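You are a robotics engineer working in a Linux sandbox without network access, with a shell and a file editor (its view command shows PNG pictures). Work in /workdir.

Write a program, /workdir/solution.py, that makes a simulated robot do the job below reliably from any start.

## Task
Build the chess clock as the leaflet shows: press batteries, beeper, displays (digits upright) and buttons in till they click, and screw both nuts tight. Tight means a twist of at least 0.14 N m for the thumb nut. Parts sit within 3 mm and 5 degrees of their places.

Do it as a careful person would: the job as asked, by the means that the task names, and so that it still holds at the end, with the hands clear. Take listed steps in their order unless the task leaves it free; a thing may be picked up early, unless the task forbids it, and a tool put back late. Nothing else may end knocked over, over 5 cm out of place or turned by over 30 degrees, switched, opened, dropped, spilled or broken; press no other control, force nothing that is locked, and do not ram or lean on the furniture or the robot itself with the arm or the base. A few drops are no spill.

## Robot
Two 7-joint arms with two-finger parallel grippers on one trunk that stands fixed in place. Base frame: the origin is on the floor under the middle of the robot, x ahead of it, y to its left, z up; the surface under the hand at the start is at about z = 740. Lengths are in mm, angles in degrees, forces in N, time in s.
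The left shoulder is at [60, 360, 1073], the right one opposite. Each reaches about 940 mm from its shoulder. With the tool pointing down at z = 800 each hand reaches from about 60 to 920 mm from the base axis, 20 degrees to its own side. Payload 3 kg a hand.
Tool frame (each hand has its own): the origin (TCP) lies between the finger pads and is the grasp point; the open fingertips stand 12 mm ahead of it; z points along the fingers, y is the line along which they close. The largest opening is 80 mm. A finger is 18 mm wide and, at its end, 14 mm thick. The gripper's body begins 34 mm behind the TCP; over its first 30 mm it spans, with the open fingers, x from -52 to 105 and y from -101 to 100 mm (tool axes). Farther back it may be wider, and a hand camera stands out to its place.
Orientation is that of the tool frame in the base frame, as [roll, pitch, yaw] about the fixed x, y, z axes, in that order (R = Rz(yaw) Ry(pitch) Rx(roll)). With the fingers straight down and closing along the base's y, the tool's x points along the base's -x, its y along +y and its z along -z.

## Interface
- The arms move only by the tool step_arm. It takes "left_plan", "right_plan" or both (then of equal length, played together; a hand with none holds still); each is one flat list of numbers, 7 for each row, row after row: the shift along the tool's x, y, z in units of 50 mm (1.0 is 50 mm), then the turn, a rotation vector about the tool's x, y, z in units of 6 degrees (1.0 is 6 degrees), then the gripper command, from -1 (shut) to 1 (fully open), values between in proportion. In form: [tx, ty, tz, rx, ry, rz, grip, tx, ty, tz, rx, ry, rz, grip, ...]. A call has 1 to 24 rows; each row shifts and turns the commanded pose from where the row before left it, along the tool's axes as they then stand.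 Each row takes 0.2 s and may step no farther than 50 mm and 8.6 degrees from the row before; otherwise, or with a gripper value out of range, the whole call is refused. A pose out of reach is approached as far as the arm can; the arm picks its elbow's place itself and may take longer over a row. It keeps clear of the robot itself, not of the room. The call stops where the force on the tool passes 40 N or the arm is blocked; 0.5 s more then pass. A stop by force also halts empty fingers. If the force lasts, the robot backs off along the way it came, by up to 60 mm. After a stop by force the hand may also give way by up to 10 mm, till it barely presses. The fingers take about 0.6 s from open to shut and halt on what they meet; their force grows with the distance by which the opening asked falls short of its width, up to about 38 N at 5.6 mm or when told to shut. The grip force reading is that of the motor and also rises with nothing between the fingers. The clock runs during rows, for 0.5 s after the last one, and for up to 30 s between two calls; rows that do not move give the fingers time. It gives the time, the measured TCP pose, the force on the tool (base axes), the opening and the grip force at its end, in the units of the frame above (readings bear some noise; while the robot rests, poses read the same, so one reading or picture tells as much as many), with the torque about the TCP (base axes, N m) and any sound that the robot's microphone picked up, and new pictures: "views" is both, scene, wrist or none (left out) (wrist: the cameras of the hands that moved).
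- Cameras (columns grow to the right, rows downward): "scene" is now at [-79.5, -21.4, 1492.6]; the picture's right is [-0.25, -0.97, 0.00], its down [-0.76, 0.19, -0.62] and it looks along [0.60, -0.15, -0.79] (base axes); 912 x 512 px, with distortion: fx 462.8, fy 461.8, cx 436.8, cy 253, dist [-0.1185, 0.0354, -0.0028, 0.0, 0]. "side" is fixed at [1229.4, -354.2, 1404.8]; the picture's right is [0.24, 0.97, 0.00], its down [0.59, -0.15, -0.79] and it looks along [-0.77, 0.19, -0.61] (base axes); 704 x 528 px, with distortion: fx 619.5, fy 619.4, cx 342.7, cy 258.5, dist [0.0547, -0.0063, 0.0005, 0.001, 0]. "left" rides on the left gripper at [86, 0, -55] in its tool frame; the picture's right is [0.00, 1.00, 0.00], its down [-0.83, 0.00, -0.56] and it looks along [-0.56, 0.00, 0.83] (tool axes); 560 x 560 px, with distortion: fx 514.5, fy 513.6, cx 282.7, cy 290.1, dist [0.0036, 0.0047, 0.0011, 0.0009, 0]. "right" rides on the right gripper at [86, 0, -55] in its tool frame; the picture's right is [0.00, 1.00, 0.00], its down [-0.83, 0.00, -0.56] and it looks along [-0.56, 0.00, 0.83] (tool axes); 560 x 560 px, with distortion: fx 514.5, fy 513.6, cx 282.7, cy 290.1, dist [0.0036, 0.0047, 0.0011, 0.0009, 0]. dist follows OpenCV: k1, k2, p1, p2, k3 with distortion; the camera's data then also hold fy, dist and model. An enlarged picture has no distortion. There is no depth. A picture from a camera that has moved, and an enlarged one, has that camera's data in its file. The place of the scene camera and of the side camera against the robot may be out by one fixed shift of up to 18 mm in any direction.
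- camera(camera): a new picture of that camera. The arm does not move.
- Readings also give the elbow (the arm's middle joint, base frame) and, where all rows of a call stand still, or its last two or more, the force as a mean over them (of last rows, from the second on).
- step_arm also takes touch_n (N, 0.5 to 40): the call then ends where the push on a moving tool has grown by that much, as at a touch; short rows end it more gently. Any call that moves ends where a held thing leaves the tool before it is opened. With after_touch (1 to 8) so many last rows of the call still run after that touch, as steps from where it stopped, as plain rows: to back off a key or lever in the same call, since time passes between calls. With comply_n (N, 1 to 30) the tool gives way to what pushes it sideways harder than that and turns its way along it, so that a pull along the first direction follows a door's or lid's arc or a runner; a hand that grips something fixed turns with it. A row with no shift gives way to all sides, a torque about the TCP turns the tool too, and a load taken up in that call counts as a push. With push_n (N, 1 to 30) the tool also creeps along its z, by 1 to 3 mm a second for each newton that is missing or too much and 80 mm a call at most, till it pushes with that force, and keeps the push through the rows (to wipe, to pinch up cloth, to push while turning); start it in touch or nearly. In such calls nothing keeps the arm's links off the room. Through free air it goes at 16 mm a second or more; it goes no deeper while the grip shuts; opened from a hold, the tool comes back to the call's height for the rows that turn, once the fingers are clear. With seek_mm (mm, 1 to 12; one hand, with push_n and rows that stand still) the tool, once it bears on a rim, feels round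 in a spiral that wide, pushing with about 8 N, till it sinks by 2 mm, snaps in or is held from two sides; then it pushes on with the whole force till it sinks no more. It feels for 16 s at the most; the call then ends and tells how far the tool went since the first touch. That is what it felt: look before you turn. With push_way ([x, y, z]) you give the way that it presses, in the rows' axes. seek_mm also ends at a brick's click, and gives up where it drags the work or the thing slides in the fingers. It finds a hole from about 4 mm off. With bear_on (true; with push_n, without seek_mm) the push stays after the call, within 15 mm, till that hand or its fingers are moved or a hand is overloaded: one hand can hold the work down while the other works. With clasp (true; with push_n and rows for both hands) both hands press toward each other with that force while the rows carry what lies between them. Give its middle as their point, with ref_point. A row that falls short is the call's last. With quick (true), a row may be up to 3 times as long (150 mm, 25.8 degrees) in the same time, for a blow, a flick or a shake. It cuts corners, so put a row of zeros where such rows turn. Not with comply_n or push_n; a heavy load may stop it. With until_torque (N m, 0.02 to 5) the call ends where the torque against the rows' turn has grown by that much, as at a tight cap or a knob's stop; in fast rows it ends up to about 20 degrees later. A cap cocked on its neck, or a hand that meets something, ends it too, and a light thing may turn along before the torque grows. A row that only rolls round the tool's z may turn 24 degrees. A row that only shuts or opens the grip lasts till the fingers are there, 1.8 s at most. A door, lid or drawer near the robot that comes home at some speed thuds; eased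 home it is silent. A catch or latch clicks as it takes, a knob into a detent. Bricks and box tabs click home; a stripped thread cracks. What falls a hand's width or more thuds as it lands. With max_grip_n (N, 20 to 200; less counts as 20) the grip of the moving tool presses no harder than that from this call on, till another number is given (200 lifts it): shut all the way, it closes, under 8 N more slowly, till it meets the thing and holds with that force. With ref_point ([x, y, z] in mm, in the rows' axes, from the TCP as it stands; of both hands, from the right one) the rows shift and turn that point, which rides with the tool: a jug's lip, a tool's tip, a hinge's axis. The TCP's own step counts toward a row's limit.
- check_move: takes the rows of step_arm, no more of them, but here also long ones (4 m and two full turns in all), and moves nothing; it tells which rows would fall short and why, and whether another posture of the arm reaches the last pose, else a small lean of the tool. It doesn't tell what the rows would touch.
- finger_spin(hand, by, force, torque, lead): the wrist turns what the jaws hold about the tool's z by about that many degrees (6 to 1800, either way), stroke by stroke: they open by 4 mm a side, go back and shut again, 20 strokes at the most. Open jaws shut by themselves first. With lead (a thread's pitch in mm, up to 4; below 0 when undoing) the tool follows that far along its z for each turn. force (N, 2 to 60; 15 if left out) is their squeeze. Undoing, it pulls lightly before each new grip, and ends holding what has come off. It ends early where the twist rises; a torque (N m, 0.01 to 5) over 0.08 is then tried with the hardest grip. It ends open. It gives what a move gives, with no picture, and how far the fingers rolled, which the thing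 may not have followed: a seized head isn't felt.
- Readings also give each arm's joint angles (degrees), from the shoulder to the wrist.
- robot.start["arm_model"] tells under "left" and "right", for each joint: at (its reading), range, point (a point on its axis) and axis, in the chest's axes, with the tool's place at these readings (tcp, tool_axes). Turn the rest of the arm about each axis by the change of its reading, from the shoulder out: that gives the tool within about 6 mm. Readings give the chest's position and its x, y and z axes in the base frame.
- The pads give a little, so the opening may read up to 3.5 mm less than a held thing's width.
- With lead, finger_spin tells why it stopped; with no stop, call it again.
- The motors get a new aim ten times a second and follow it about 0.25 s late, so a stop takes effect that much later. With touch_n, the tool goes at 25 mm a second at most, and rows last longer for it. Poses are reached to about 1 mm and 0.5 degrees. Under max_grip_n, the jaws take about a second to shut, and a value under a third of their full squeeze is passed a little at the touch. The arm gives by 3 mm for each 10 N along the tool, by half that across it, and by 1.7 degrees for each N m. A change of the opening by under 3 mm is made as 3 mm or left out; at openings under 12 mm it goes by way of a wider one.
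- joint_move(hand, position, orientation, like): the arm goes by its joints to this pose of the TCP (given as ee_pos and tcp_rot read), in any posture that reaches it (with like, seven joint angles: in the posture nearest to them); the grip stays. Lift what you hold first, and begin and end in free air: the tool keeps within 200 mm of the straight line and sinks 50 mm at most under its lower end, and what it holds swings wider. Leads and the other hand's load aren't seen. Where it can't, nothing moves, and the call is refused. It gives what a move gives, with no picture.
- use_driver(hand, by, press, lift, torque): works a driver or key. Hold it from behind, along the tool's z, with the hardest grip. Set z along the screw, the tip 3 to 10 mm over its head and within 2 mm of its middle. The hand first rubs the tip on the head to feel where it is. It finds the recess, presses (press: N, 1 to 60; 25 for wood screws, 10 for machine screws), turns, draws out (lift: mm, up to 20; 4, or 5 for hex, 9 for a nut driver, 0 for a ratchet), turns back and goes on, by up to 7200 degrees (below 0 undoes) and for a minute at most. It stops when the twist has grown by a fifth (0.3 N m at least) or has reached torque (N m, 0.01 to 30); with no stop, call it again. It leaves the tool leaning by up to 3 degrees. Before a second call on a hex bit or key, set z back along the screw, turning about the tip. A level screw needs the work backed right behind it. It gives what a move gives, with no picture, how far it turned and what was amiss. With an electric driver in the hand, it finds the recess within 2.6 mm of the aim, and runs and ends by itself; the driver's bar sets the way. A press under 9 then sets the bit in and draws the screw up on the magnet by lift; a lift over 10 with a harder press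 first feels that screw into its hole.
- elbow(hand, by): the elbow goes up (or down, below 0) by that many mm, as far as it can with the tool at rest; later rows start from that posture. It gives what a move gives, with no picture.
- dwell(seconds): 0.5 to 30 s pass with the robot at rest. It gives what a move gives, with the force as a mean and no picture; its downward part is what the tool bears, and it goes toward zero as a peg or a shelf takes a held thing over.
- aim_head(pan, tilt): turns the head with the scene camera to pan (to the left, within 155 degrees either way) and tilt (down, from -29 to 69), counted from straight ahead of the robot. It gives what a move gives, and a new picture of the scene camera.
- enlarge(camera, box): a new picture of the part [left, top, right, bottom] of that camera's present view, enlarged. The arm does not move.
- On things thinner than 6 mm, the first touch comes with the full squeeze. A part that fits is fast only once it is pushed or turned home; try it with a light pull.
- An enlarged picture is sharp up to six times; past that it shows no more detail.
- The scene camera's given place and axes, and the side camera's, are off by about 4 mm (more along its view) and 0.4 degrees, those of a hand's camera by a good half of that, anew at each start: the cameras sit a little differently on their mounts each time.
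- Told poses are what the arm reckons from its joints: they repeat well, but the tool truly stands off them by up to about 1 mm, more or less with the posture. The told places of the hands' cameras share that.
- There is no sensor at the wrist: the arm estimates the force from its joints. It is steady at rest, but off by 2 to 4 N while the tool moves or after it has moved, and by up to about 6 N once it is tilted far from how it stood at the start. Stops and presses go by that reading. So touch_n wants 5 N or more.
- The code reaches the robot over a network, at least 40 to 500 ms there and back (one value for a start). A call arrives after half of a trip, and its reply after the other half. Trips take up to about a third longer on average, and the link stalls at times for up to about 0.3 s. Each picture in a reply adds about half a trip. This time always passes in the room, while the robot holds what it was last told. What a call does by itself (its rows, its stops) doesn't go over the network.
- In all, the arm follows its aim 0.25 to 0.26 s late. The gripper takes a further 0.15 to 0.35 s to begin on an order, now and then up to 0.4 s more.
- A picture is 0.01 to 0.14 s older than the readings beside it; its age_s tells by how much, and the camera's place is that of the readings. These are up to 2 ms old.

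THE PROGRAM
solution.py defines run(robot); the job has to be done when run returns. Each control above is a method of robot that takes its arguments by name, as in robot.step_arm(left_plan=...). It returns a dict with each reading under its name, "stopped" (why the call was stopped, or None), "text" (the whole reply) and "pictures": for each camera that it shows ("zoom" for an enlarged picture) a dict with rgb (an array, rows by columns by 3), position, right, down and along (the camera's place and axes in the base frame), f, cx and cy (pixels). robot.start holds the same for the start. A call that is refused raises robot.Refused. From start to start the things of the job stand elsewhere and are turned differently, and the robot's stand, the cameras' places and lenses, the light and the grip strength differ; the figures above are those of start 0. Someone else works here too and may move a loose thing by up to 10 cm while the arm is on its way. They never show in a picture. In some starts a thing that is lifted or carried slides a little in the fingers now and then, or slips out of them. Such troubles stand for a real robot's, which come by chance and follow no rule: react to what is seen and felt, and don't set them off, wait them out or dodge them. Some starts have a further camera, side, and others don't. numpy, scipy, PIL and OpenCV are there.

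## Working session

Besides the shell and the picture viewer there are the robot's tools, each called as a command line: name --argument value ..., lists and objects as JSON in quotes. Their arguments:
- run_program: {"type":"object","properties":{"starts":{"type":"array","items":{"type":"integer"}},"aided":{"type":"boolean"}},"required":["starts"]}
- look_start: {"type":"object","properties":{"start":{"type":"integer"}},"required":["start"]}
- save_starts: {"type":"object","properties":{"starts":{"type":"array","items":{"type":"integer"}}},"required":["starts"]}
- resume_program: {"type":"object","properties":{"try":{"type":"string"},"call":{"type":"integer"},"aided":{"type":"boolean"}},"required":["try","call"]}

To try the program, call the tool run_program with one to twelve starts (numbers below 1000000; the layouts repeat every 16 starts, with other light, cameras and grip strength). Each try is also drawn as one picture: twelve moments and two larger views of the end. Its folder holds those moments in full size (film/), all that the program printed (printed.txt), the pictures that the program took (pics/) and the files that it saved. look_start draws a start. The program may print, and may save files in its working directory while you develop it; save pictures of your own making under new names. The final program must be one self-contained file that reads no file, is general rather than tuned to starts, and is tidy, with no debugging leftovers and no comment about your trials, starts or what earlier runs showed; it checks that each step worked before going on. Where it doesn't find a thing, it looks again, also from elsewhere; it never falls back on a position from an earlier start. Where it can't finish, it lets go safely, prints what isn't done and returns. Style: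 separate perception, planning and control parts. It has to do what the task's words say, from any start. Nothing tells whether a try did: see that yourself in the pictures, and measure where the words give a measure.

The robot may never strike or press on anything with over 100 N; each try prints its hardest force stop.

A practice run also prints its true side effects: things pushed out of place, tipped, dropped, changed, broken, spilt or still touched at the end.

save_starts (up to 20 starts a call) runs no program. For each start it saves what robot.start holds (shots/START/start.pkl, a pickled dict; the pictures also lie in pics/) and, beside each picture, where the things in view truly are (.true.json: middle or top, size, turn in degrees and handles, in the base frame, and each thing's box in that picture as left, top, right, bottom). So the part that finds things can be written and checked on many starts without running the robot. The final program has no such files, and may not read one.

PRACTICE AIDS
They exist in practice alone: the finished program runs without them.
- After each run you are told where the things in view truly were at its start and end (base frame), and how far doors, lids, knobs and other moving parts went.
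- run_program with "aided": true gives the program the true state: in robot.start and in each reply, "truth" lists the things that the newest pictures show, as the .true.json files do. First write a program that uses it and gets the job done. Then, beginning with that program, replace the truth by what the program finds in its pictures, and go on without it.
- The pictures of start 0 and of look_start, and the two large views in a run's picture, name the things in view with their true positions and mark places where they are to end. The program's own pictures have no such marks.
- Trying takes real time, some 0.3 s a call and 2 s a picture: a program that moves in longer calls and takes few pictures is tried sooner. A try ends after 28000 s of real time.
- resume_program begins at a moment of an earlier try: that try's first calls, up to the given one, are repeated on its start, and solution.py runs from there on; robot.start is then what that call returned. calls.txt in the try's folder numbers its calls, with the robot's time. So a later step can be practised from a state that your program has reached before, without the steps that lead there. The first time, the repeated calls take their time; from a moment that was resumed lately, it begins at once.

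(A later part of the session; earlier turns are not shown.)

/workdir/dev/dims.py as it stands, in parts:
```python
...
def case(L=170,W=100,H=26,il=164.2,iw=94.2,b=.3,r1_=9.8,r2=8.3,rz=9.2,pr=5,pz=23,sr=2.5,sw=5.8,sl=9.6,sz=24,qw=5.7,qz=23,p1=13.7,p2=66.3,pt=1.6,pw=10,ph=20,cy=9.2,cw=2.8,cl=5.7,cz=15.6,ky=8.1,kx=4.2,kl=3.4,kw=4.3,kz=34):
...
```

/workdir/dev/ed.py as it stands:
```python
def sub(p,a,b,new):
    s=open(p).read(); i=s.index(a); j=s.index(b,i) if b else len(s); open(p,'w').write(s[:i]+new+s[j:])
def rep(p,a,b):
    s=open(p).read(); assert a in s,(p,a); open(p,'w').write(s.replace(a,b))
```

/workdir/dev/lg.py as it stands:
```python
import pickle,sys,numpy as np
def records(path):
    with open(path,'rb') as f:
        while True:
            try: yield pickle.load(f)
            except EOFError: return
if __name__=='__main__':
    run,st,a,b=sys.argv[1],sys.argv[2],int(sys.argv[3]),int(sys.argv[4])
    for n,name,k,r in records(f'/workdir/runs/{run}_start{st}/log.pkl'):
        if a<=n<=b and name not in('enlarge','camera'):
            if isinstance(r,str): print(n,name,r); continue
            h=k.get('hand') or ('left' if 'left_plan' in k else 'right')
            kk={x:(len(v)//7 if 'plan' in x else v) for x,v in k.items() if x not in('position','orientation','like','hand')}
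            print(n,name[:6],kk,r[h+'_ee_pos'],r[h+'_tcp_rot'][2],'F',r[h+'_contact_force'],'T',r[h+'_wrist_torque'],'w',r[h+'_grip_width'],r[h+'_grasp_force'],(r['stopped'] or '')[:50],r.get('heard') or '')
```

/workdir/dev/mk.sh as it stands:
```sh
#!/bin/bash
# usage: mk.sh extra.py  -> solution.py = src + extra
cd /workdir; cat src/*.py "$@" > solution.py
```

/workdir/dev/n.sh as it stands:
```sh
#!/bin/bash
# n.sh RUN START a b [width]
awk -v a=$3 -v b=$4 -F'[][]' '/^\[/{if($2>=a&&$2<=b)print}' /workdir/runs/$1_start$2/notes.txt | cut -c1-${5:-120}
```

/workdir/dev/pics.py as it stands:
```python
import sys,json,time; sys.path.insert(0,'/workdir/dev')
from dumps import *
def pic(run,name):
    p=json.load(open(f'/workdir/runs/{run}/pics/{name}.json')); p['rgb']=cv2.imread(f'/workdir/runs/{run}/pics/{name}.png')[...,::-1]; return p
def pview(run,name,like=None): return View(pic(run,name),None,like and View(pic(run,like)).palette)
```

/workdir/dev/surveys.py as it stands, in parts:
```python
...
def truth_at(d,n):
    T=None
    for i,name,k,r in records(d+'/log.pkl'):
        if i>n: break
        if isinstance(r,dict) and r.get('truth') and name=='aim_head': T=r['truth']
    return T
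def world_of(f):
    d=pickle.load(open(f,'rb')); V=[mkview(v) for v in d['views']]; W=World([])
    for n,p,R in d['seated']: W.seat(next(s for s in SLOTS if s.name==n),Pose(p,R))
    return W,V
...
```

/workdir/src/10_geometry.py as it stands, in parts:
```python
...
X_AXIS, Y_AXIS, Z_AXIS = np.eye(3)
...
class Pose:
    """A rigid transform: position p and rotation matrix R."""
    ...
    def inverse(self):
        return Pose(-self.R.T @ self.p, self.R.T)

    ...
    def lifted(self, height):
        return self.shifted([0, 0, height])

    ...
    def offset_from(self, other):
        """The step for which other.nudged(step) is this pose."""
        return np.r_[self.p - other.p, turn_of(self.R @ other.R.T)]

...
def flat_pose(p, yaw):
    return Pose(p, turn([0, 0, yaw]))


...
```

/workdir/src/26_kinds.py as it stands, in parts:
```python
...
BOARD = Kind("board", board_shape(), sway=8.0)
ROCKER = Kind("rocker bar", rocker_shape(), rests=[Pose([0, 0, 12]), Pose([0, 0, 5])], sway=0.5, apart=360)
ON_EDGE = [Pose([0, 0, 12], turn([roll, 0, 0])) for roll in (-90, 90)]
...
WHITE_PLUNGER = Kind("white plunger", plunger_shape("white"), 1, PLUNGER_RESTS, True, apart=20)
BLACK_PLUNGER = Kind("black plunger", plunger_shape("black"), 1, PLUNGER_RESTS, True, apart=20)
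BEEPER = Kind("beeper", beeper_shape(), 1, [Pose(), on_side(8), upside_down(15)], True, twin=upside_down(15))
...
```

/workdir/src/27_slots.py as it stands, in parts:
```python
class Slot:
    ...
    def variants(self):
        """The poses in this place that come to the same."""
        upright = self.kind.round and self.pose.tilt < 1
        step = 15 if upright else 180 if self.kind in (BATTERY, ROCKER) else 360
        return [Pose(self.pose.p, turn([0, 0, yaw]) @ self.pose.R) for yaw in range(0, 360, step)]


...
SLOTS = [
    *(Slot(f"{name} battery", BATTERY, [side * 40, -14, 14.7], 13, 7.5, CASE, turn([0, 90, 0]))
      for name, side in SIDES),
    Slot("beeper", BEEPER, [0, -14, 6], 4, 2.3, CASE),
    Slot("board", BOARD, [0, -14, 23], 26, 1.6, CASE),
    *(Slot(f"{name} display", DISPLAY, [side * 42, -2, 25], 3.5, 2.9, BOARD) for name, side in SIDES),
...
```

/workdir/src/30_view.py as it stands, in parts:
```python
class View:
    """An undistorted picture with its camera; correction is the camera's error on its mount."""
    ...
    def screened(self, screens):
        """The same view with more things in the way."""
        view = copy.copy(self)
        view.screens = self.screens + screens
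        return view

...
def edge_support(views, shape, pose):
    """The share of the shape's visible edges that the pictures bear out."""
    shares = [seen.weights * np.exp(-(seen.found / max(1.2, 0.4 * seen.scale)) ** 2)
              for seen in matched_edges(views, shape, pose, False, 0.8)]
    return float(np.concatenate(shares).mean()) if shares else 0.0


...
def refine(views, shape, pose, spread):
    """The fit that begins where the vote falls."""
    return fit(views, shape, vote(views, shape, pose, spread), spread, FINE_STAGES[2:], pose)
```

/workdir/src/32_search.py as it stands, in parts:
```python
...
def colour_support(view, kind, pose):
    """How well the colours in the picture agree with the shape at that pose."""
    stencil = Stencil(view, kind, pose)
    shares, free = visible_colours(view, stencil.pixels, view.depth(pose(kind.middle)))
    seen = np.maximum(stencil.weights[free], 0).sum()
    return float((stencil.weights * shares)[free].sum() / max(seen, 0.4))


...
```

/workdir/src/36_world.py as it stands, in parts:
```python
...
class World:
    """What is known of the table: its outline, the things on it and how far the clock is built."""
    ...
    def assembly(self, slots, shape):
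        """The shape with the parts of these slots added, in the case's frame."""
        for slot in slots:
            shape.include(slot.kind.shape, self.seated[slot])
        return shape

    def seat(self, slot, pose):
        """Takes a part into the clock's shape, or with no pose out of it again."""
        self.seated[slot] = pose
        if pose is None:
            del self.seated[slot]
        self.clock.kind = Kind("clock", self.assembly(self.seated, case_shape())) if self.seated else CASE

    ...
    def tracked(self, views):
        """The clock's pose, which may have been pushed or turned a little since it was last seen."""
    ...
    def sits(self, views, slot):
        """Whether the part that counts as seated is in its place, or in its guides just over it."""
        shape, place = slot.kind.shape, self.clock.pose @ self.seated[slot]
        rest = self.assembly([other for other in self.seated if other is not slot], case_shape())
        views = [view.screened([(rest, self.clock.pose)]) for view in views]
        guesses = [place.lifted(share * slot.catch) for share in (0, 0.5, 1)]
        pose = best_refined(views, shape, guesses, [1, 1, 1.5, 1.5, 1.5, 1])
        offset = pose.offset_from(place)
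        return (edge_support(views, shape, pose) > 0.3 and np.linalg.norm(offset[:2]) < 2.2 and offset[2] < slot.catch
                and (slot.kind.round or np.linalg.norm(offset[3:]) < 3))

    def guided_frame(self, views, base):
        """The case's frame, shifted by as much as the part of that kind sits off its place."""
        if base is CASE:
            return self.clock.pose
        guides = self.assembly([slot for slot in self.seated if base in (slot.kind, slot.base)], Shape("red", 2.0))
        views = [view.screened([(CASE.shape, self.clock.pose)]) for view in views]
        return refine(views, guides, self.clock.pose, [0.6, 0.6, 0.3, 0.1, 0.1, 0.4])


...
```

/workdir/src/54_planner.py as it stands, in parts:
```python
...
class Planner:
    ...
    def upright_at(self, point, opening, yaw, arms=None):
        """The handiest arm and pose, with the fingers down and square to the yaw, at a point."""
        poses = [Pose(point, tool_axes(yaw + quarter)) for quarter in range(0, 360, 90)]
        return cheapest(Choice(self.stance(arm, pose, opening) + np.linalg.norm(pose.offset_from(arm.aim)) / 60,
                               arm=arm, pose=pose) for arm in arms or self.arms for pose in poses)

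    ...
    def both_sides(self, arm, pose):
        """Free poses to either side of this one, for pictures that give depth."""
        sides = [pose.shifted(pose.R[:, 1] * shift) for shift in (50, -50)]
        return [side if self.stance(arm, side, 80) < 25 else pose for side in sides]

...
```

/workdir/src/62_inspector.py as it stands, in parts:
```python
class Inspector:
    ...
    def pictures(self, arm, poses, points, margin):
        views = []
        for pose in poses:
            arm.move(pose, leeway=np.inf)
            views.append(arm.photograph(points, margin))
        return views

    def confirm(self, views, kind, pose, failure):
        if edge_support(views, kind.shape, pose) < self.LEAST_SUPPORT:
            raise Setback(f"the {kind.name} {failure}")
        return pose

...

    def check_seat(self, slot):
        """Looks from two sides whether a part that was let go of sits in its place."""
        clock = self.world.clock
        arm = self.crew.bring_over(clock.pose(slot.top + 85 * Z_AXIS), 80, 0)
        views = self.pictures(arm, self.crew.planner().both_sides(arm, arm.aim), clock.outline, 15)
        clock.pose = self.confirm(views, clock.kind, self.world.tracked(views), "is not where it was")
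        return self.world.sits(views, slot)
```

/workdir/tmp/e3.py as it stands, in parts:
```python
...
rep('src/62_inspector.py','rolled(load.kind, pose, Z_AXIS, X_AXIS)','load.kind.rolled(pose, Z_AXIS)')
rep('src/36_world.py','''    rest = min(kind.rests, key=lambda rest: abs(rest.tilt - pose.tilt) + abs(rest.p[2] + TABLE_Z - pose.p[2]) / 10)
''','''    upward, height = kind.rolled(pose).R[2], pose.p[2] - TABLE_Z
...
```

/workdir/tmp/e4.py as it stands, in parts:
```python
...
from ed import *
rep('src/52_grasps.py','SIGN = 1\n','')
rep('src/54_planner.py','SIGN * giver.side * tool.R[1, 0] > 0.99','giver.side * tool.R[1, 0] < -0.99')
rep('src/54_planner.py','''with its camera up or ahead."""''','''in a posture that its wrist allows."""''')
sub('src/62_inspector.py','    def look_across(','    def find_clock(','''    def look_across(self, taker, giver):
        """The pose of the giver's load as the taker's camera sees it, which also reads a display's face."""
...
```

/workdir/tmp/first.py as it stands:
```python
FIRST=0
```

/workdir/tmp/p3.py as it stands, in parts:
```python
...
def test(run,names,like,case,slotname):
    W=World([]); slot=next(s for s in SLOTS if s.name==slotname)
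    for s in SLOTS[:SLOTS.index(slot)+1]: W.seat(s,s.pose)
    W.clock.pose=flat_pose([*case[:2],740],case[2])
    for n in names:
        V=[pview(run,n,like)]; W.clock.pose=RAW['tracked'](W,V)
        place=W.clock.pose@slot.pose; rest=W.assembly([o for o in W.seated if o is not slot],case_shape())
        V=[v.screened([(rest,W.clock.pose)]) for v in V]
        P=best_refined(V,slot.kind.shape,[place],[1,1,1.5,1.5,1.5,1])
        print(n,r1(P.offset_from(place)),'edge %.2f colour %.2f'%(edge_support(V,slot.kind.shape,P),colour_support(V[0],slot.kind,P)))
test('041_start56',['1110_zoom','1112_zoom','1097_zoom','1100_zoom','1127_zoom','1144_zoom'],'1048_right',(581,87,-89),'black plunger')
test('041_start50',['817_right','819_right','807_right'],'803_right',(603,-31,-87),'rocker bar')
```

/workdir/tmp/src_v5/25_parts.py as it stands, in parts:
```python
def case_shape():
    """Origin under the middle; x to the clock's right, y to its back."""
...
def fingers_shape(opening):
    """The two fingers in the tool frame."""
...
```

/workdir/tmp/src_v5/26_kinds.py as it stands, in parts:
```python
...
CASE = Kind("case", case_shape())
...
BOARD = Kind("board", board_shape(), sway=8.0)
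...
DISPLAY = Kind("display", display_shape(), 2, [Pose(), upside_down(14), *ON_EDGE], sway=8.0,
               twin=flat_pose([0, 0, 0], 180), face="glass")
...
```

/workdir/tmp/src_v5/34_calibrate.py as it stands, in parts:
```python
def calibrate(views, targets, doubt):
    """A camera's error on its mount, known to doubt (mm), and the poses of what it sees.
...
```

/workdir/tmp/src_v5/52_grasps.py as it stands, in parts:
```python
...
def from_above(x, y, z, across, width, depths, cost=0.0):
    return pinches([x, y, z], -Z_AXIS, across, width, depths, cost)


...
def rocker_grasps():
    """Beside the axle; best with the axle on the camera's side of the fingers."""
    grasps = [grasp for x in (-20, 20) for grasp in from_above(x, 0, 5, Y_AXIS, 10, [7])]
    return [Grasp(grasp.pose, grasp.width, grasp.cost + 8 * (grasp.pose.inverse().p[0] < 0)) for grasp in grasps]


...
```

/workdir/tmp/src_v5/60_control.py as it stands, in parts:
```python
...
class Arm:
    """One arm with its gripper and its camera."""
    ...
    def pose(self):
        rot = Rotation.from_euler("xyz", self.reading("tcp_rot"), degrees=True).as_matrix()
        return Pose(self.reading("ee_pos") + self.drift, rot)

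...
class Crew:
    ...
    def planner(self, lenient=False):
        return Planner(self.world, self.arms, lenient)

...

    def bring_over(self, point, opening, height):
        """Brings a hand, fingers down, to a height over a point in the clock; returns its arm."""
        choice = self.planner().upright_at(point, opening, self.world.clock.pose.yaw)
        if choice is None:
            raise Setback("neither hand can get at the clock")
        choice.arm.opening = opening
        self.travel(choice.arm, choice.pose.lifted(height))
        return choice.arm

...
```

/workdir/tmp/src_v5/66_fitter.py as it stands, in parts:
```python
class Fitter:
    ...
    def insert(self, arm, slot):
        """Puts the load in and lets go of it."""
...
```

```bash
cd /workdir; cat > tmp/p4.py <<'E'
import sys,os; sys.path.insert(0,'dev')
from pics import *
def calib(run,hand,case):
    N=sorted((int(f.split('_')[0]),f[:-4]) for f in os.listdir(f'runs/{run}/pics') if f.endswith(hand+'.png'))[1:8]
    V=[pview(run,n,N[0][1]) for _,n in N]; print(N)
    return V,N[0][1]
def test(run,names,case0,case,slotname):
    V,like=calib(run,'right',case0)
    P0=flat_pose([*case0[:2],740],case0[2])
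    cor,(P,)=calibrate(V,[(CASE.shape,P0,[10,10,.05,.03,.03,10])],3); print('cor',r1(cor.offset_from(Pose())),P,[round(edge_support([v],CASE.shape,P),2) for v in V])
    W=World([]); slot=next(s for s in SLOTS if s.name==slotname)
    for s in SLOTS[:SLOTS.index(slot)+1]: W.seat(s,s.pose)
    W.clock.pose=flat_pose([*case[:2],740],case[2]); pal=V[0].palette
    V=[View(pic(run,n),cor,pal) for n in names]
    for v in V: v.screens=[(fingers_shape(80),v.told@Arm.CAMERA.inverse())]
    W.clock.pose=RAW['tracked'](W,V); print(W.clock.pose)
    rest=W.assembly([o for o in W.seated if o is not slot],case_shape()); V=[v.screened([(rest,W.clock.pose)]) for v in V]; items=[]
    for var in slot.variants[::max(1,len(slot.variants)//3)]:
      place=W.clock.pose@var
      for share in (0,.5,1):
        P=refine(V,slot.kind.shape,place.lifted(share*slot.catch),[1,1,1.5,1.5,1.5,1])
        print(share,r1(P.offset_from(place)),'edge %.2f'%edge_support(V,slot.kind.shape,P),[round(colour_support(v,slot.kind,P),2) for v in V])
test('041_start56',['1110_zoom','1112_zoom'],(581,87,-89),(581,87,-89),'black plunger')
test('041_start50',['817_right','819_right'],(603,-31,-88),(603,-31,-87),'rocker bar')
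E
ls runs/041_start56/pics runs/041_start50/pics | grep -E "right.png|:" | sort -s -n | tr '\n' ' ' | cut -c1-900;  python tmp/p4.py
```

```text
runs/041_start50/pics: 000_right.png runs/041_start56/pics: 000_right.png 016_right.png 020_right.png 025_right.png 029_right.png 033_right.png 236_right.png 243_right.png 252_right.png 253_right.png 256_right.png 259_right.png 265_right.png 269_right.png 272_right.png 355_right.png 465_right.png 484_right.png 670_right.png 673_right.png 803_right.png 806_right.png 807_right.png 811_right.png 814_right.png 815_right.png 817_right.png 819_right.png 825_right.png 827_right.png 848_right.png 851_right.png 852_right.png 871_right.png 888_right.png 904_right.png 907_right.png 918_right.png 926_right.png 955_right.png 967_right.png 972_right.png 1008_right.png 1009_right.png 1011_right.png 1012_right.png 1024_right.png 1026_right.png 1029_right.png 1036_right.png 1047_right.png 1048_right.png 1050_right.png 1051_right.png 1180_right.png 1197_right.png 1245_right.png 1248_right.png 1258_right.p
[(252, '252_right'), (256, '256_right'), (259, '259_right'), (265, '265_right'), (269, '269_right'), (272, '272_right'), (670, '670_right')]
cor [0.1, -0.3, -1.0, 0.0, 0.2, -0.0] at [580.5  89.5 740. ], turned -88.7, tilted 0.0 [0.72, 0.71, 0.72, 0.66, 0.71, 0.6, 0.41]
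at [581.   89.5 739.7], turned -89.1, tilted 0.0
0 [-0.1, 0.2, 0.3, -0.6, 0.6, 0.0] edge 0.26 [0.76, 0.66]
0.5 [-0.2, 0.1, 0.3, -0.6, 0.6, 0.0] edge 0.27 [0.76, 0.66]
1 [-0.6, -0.5, 2.3, 0.1, 0.0, -0.0] edge 0.24 [0.76, 0.67]
0 [-0.1, 0.3, 0.1, -0.6, 0.6, 0.0] edge 0.27 [0.76, 0.67]
0.5 [-0.2, 0.1, 0.4, -0.6, 0.6, 0.0] edge 0.26 [0.76, 0.66]
1 [-0.6, -0.5, 2.3, 0.1, 0.0, 0.0] edge 0.24 [0.76, 0.67]
0 [-0.1, 0.2, 0.2, -0.6, 0.6, 0.0] edge 0.26 [0.76, 0.66]
0.5 [-0.1, 0.2, 0.2, -0.6, 0.6, 0.0] edge 0.26 [0.76, 0.66]
1 [-0.6, -0.5, 2.3, 0.1, 0.0, -0.0] edge 0.23 [0.76, 0.66]
[(16, '016_right'), (20, '020_right'), (25, '025_right'), (29, '029_right'), (33, '033_right'), (236, '236_right'), (243, '243_right')]
cor [0.1, -0.4, 0.7, 0.0, -0.0, -0.0] at [603.2 -30.9 740. ], turned -88.3, tilted 0.0 [0.0, 0.0, 0.03, 0.02, 0.03, 0.0, 0.06]
at [609.2 -28.9 740.1], turned -89.7, tilted 0.1
0 [2.0, 1.7, -2.8, 0.4, -0.6, -0.4] edge 0.76 [0.78, 0.93]
0.5 [2.0, 1.7, -2.8, 0.4, -0.6, -0.4] edge 0.76 [0.78, 0.93]
1 [2.0, 1.7, -2.8, 0.4, -0.6, -0.4] edge 0.76 [0.78, 0.93]
0 [2.0, 1.7, -2.8, 0.4, -0.6, -0.4] edge 0.76 [0.78, 0.93]
0.5 [2.0, 1.7, -2.8, 0.4, -0.6, -0.4] edge 0.76 [0.78, 0.93]
1 [2.0, 1.7, -2.8, 0.4, -0.6, -0.4] edge 0.76 [0.78, 0.93]
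```

```bash
cd /workdir; sed -i 's/\[1:8\]/[1:6]/; s/^test(.041_start56.*//; s/(603,-31,-88),(603/(790,-53,-90),(603/' tmp/p4.py; cat >> tmp/p4.py <<'E'
E
sed -i 's/^        print(share,\(.*\)$/        print(share,\1; items+=[(v,slot.kind.shape,P,"") for v in V]; draw(items[:2],H=700,W=1400)/' tmp/p4.py; python tmp/p4.py
```

```text
[(16, '016_right'), (20, '020_right'), (25, '025_right'), (29, '029_right'), (33, '033_right')]
cor [0.8, -1.2, -1.4, -0.1, 0.0, 0.1] at [790.9 -52.6 740. ], turned -90.1, tilted 0.0 [0.83, 0.81, 0.77, 0.81, 0.8]
at [608.2 -29.9 740.6], turned -89.8, tilted 0.1
0 [2.0, 1.2, -1.9, 0.4, -0.6, -0.3] edge 0.76 [0.77, 0.94]
0.5 [2.0, 1.1, -1.9, 0.3, -0.6, -0.3] edge 0.75 [0.77, 0.94]
1 [2.0, 1.1, -1.9, 0.4, -0.7, -0.3] edge 0.75 [0.77, 0.94]
0 [2.0, 1.1, -1.9, 0.3, -0.6, -0.3] edge 0.75 [0.77, 0.94]
0.5 [2.0, 1.1, -1.9, 0.4, -0.7, -0.3] edge 0.75 [0.77, 0.94]
1 [2.0, 1.1, -1.9, 0.4, -0.7, -0.3] edge 0.75 [0.77, 0.94]
```

View /workdir/tmp/a.png

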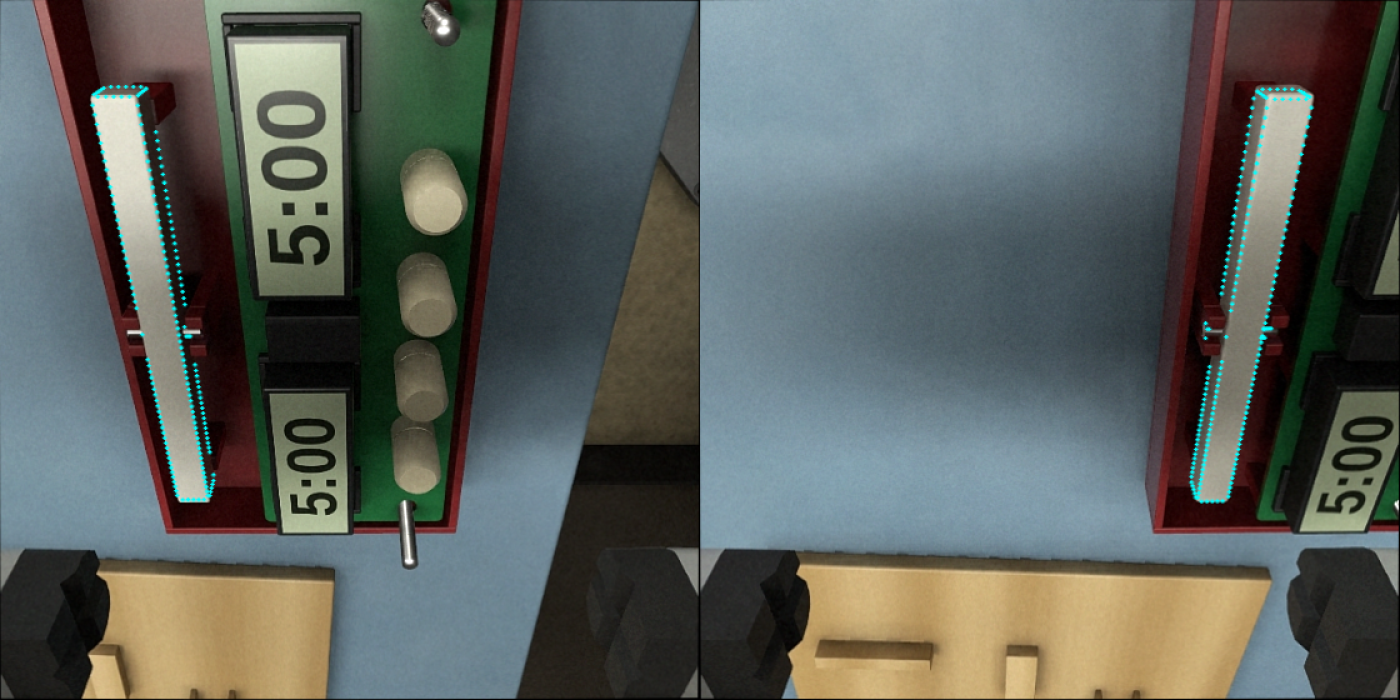

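```bash
cd /workdir; python - <<'E'
import sys; sys.path.insert(0,'dev')
from ed import rep,sub
sub('src/36_world.py','''        return (edge_support(views, shape, pose) > 0.3 and np.linalg''','''    def guided_frame''','''        shown = edge_support(views, shape, pose) > 0.3
        if slot.kind.round:
            shown = shown or np.mean([colour_support(view, slot.kind, pose) for view in views]) > 0.55
        square = slot.kind.round or np.linalg.norm(offset[3:]) < 4.5
        return shown and square and np.linalg.norm(offset[:2]) < 2.8 and offset[2] < slot.catch

''')
sub('src/62_inspector.py','''    def check_seat(''',None,'''    def check_seat(self, slot):
        """Looks whether a part that was let go of sits in its place; if it seems not to, from other sides too."""
        clock = self.world.clock
        for skew in (0, 40, 80):
            arm = self.crew.bring_over(clock.pose(slot.top + 85 * Z_AXIS), 80, 0, skew)
            views = self.pictures(arm, self.crew.planner().both_sides(arm, arm.aim), clock.outline, 15)
            clock.pose = self.confirm(views, clock.kind, self.world.tracked(views), "is not where it was")
            if self.world.sits(views, slot):
                return True
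        return False


''')
rep('src/60_control.py','''    def bring_over(self, point, opening, height):
        """Brings a hand, fingers down, to a height over a point in the clock; returns its arm."""
        choice = self.planner().upright_at(point, opening, self.world.clock.pose.yaw)''','''    def bring_over(self, point, opening, height, skew=0.0):
        """Brings a hand, fingers down, to a height over a point in the clock; returns its arm."""
        choice = self.planner().upright_at(point, opening, self.world.clock.pose.yaw + skew)''')
rep('src/52_grasps.py','''    grasps = [grasp for x in (-20, 20) for grasp in from_above(x, 0, 5, Y_AXIS, 10, [7])]
''','''    grasps = [grasp for x in (-20, 20) for depth, cost in ((7, 0), (4.5, 10))
              for grasp in from_above(x, 0, 5, Y_AXIS, 10, [depth], cost)]
''')
E
python dev/unused.py; timeout 570 python dev/surveys.py
```

```text
long calibrate 36
030_start0/d1072 miss button[434, -600, 994]; #815,-75,-84
030_start1/d0416 miss beeper[368, -379, 10]; #730,50,-84
030_start2/d0304 miss board[415, 500, 987]; #904,-43,-96
032_start37/d0591 miss rocker bar[480, -99, 745]; #860,-30,-100
032_start47/d0029 YAW square tray -104; #856,82,-100
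032_start47/d0805 YAW square tray -104; #856,82,-100
037_start1010/d0033 miss black plunger[836, -245, 758]; #902,-44,-95
037_start1076/d0033 miss button[541, -288, 754]; #841,49,-97
039_start1076/d0033 miss button[541, -288, 754]; #839,49,-97
039_start1076/d0181 miss button[541, -288, 754]; #839,49,-97
039_start13/d0181 miss board[671, 226, 762]; TILT display; TILT display; #820,54,-99
61 surveys, time max 27.5
```

```bash
cd /workdir; cat > tmp/p5.py <<'E'
import sys; sys.path.insert(0,'dev')
from surveys import *
f='/workdir/runs/039_start13/d0181_survey.pkl'; W,V=world_of(f); RAW['survey'](W,*V)
print([(t.kind.name,r1(t.centre),round(t.pose.tilt)) for t in W.things if t.kind in (DISPLAY,BOARD)])
print([(t['name'],t['centre'],t['tilt']) for t in truth_at(os.path.dirname(f),181) if t['name'] in('clock display','circuit board')], list(s.name for s in W.seated))
E
python tmp/p5.py; dev/n.sh 039 13 170 200 150 | head -20
```

```text
[('display', [529.5, 59.2, 749.4], 179), ('display', [448.9, 95.7, 754.4], 88)]
[('circuit board', [671.0, 226.0, 762.0], 5), ('clock display', [521.0, 64.0, 747.0], 0), ('clock display', [460.0, 106.0, 747.0], 0)] ['board']
[172]  swing [2.5, -20.2, -33.8, 139.8, -13.2, 58.1, -22.3] [-31.2, -16.9, -1.7, 140.3, -0.6, 56.6, -32.5]
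[181]  survey unseen []
[181] == left display
[181]  pick display right 10 [529.5, 59.2, 749.4]
[183]  swing [9.3, 23.3, 35.1, 109.5, -16.7, 51.1, 51.8] [39.8, 19.5, 1.8, 109.8, -0.2, 49.4, 40.9]
[190]  measured display [530.8, 59.2, 746.9] tilt180.0 d [0.5, 0.3, -1.5] sup [0.7, 0.9]
[193]  close [-0.2, -0.1, 0.2, 0.0, 0.0, -0.1] sup0.87
[198]  grip right display 57.0 at [0.1, 0.0, 3.4] err [-0.1, -0.5, -0.4, 0.0, 0.1, -0.1]
[199]  handover
```

```bash
cd /workdir; dev/mk.sh dev/debug.py tmp/first.py; cat > dev/judge.py <<'E'
"""judge.py: checks pasted truth lines (stdin) against the slots."""
import re,sys,numpy as np
T={'circuit board':[(0,-14,770)],'rocker bar':[(0,34,770)],'clock cover':[(0,0,780)],'white plunger':[(-50,34,793.5)],'black plunger':[(50,34,793.5)],'battery':[(-40,-14,755),(40,-14,755)],'beeper':[(0,-14,753)],'clock display':[(-42,-2,773),(42,-2,773)],'push button':[(x,-32,777) for x in(-39,-13,13,39)],'thumb nut':[(-73,-32,788),(73,-32,788)]}
for l in sys.stdin:
    I=[(m[1].strip(),np.array([float(x) for x in m[2].split(',')]),float(m[3])) for m in re.finditer(r'([a-z ]+) middle \[(.*?)\], turned (-?[\d.]+)',l)]
    if not I: continue
    _,c,a=I[0]; R=np.array([[np.cos(np.radians(a)),np.sin(np.radians(a))],[-np.sin(np.radians(a)),np.cos(np.radians(a))]]); worst=[]
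    for n,p,b in I[1:]:
        q=np.r_[R@(p[:2]-c[:2]),p[2]]; d=min(np.linalg.norm(q-t) for t in T[n]); per={'circuit board':360,'clock cover':360,'clock display':360,'battery':180,'rocker bar':180}.get(n)
        worst.append((round(d,1),abs((b-a+per/2)%per-per/2) if per else 0,n))
    print(len(I),max(worst),max(worst,key=lambda w:w[1]))
E
```

```text
(no output)
```

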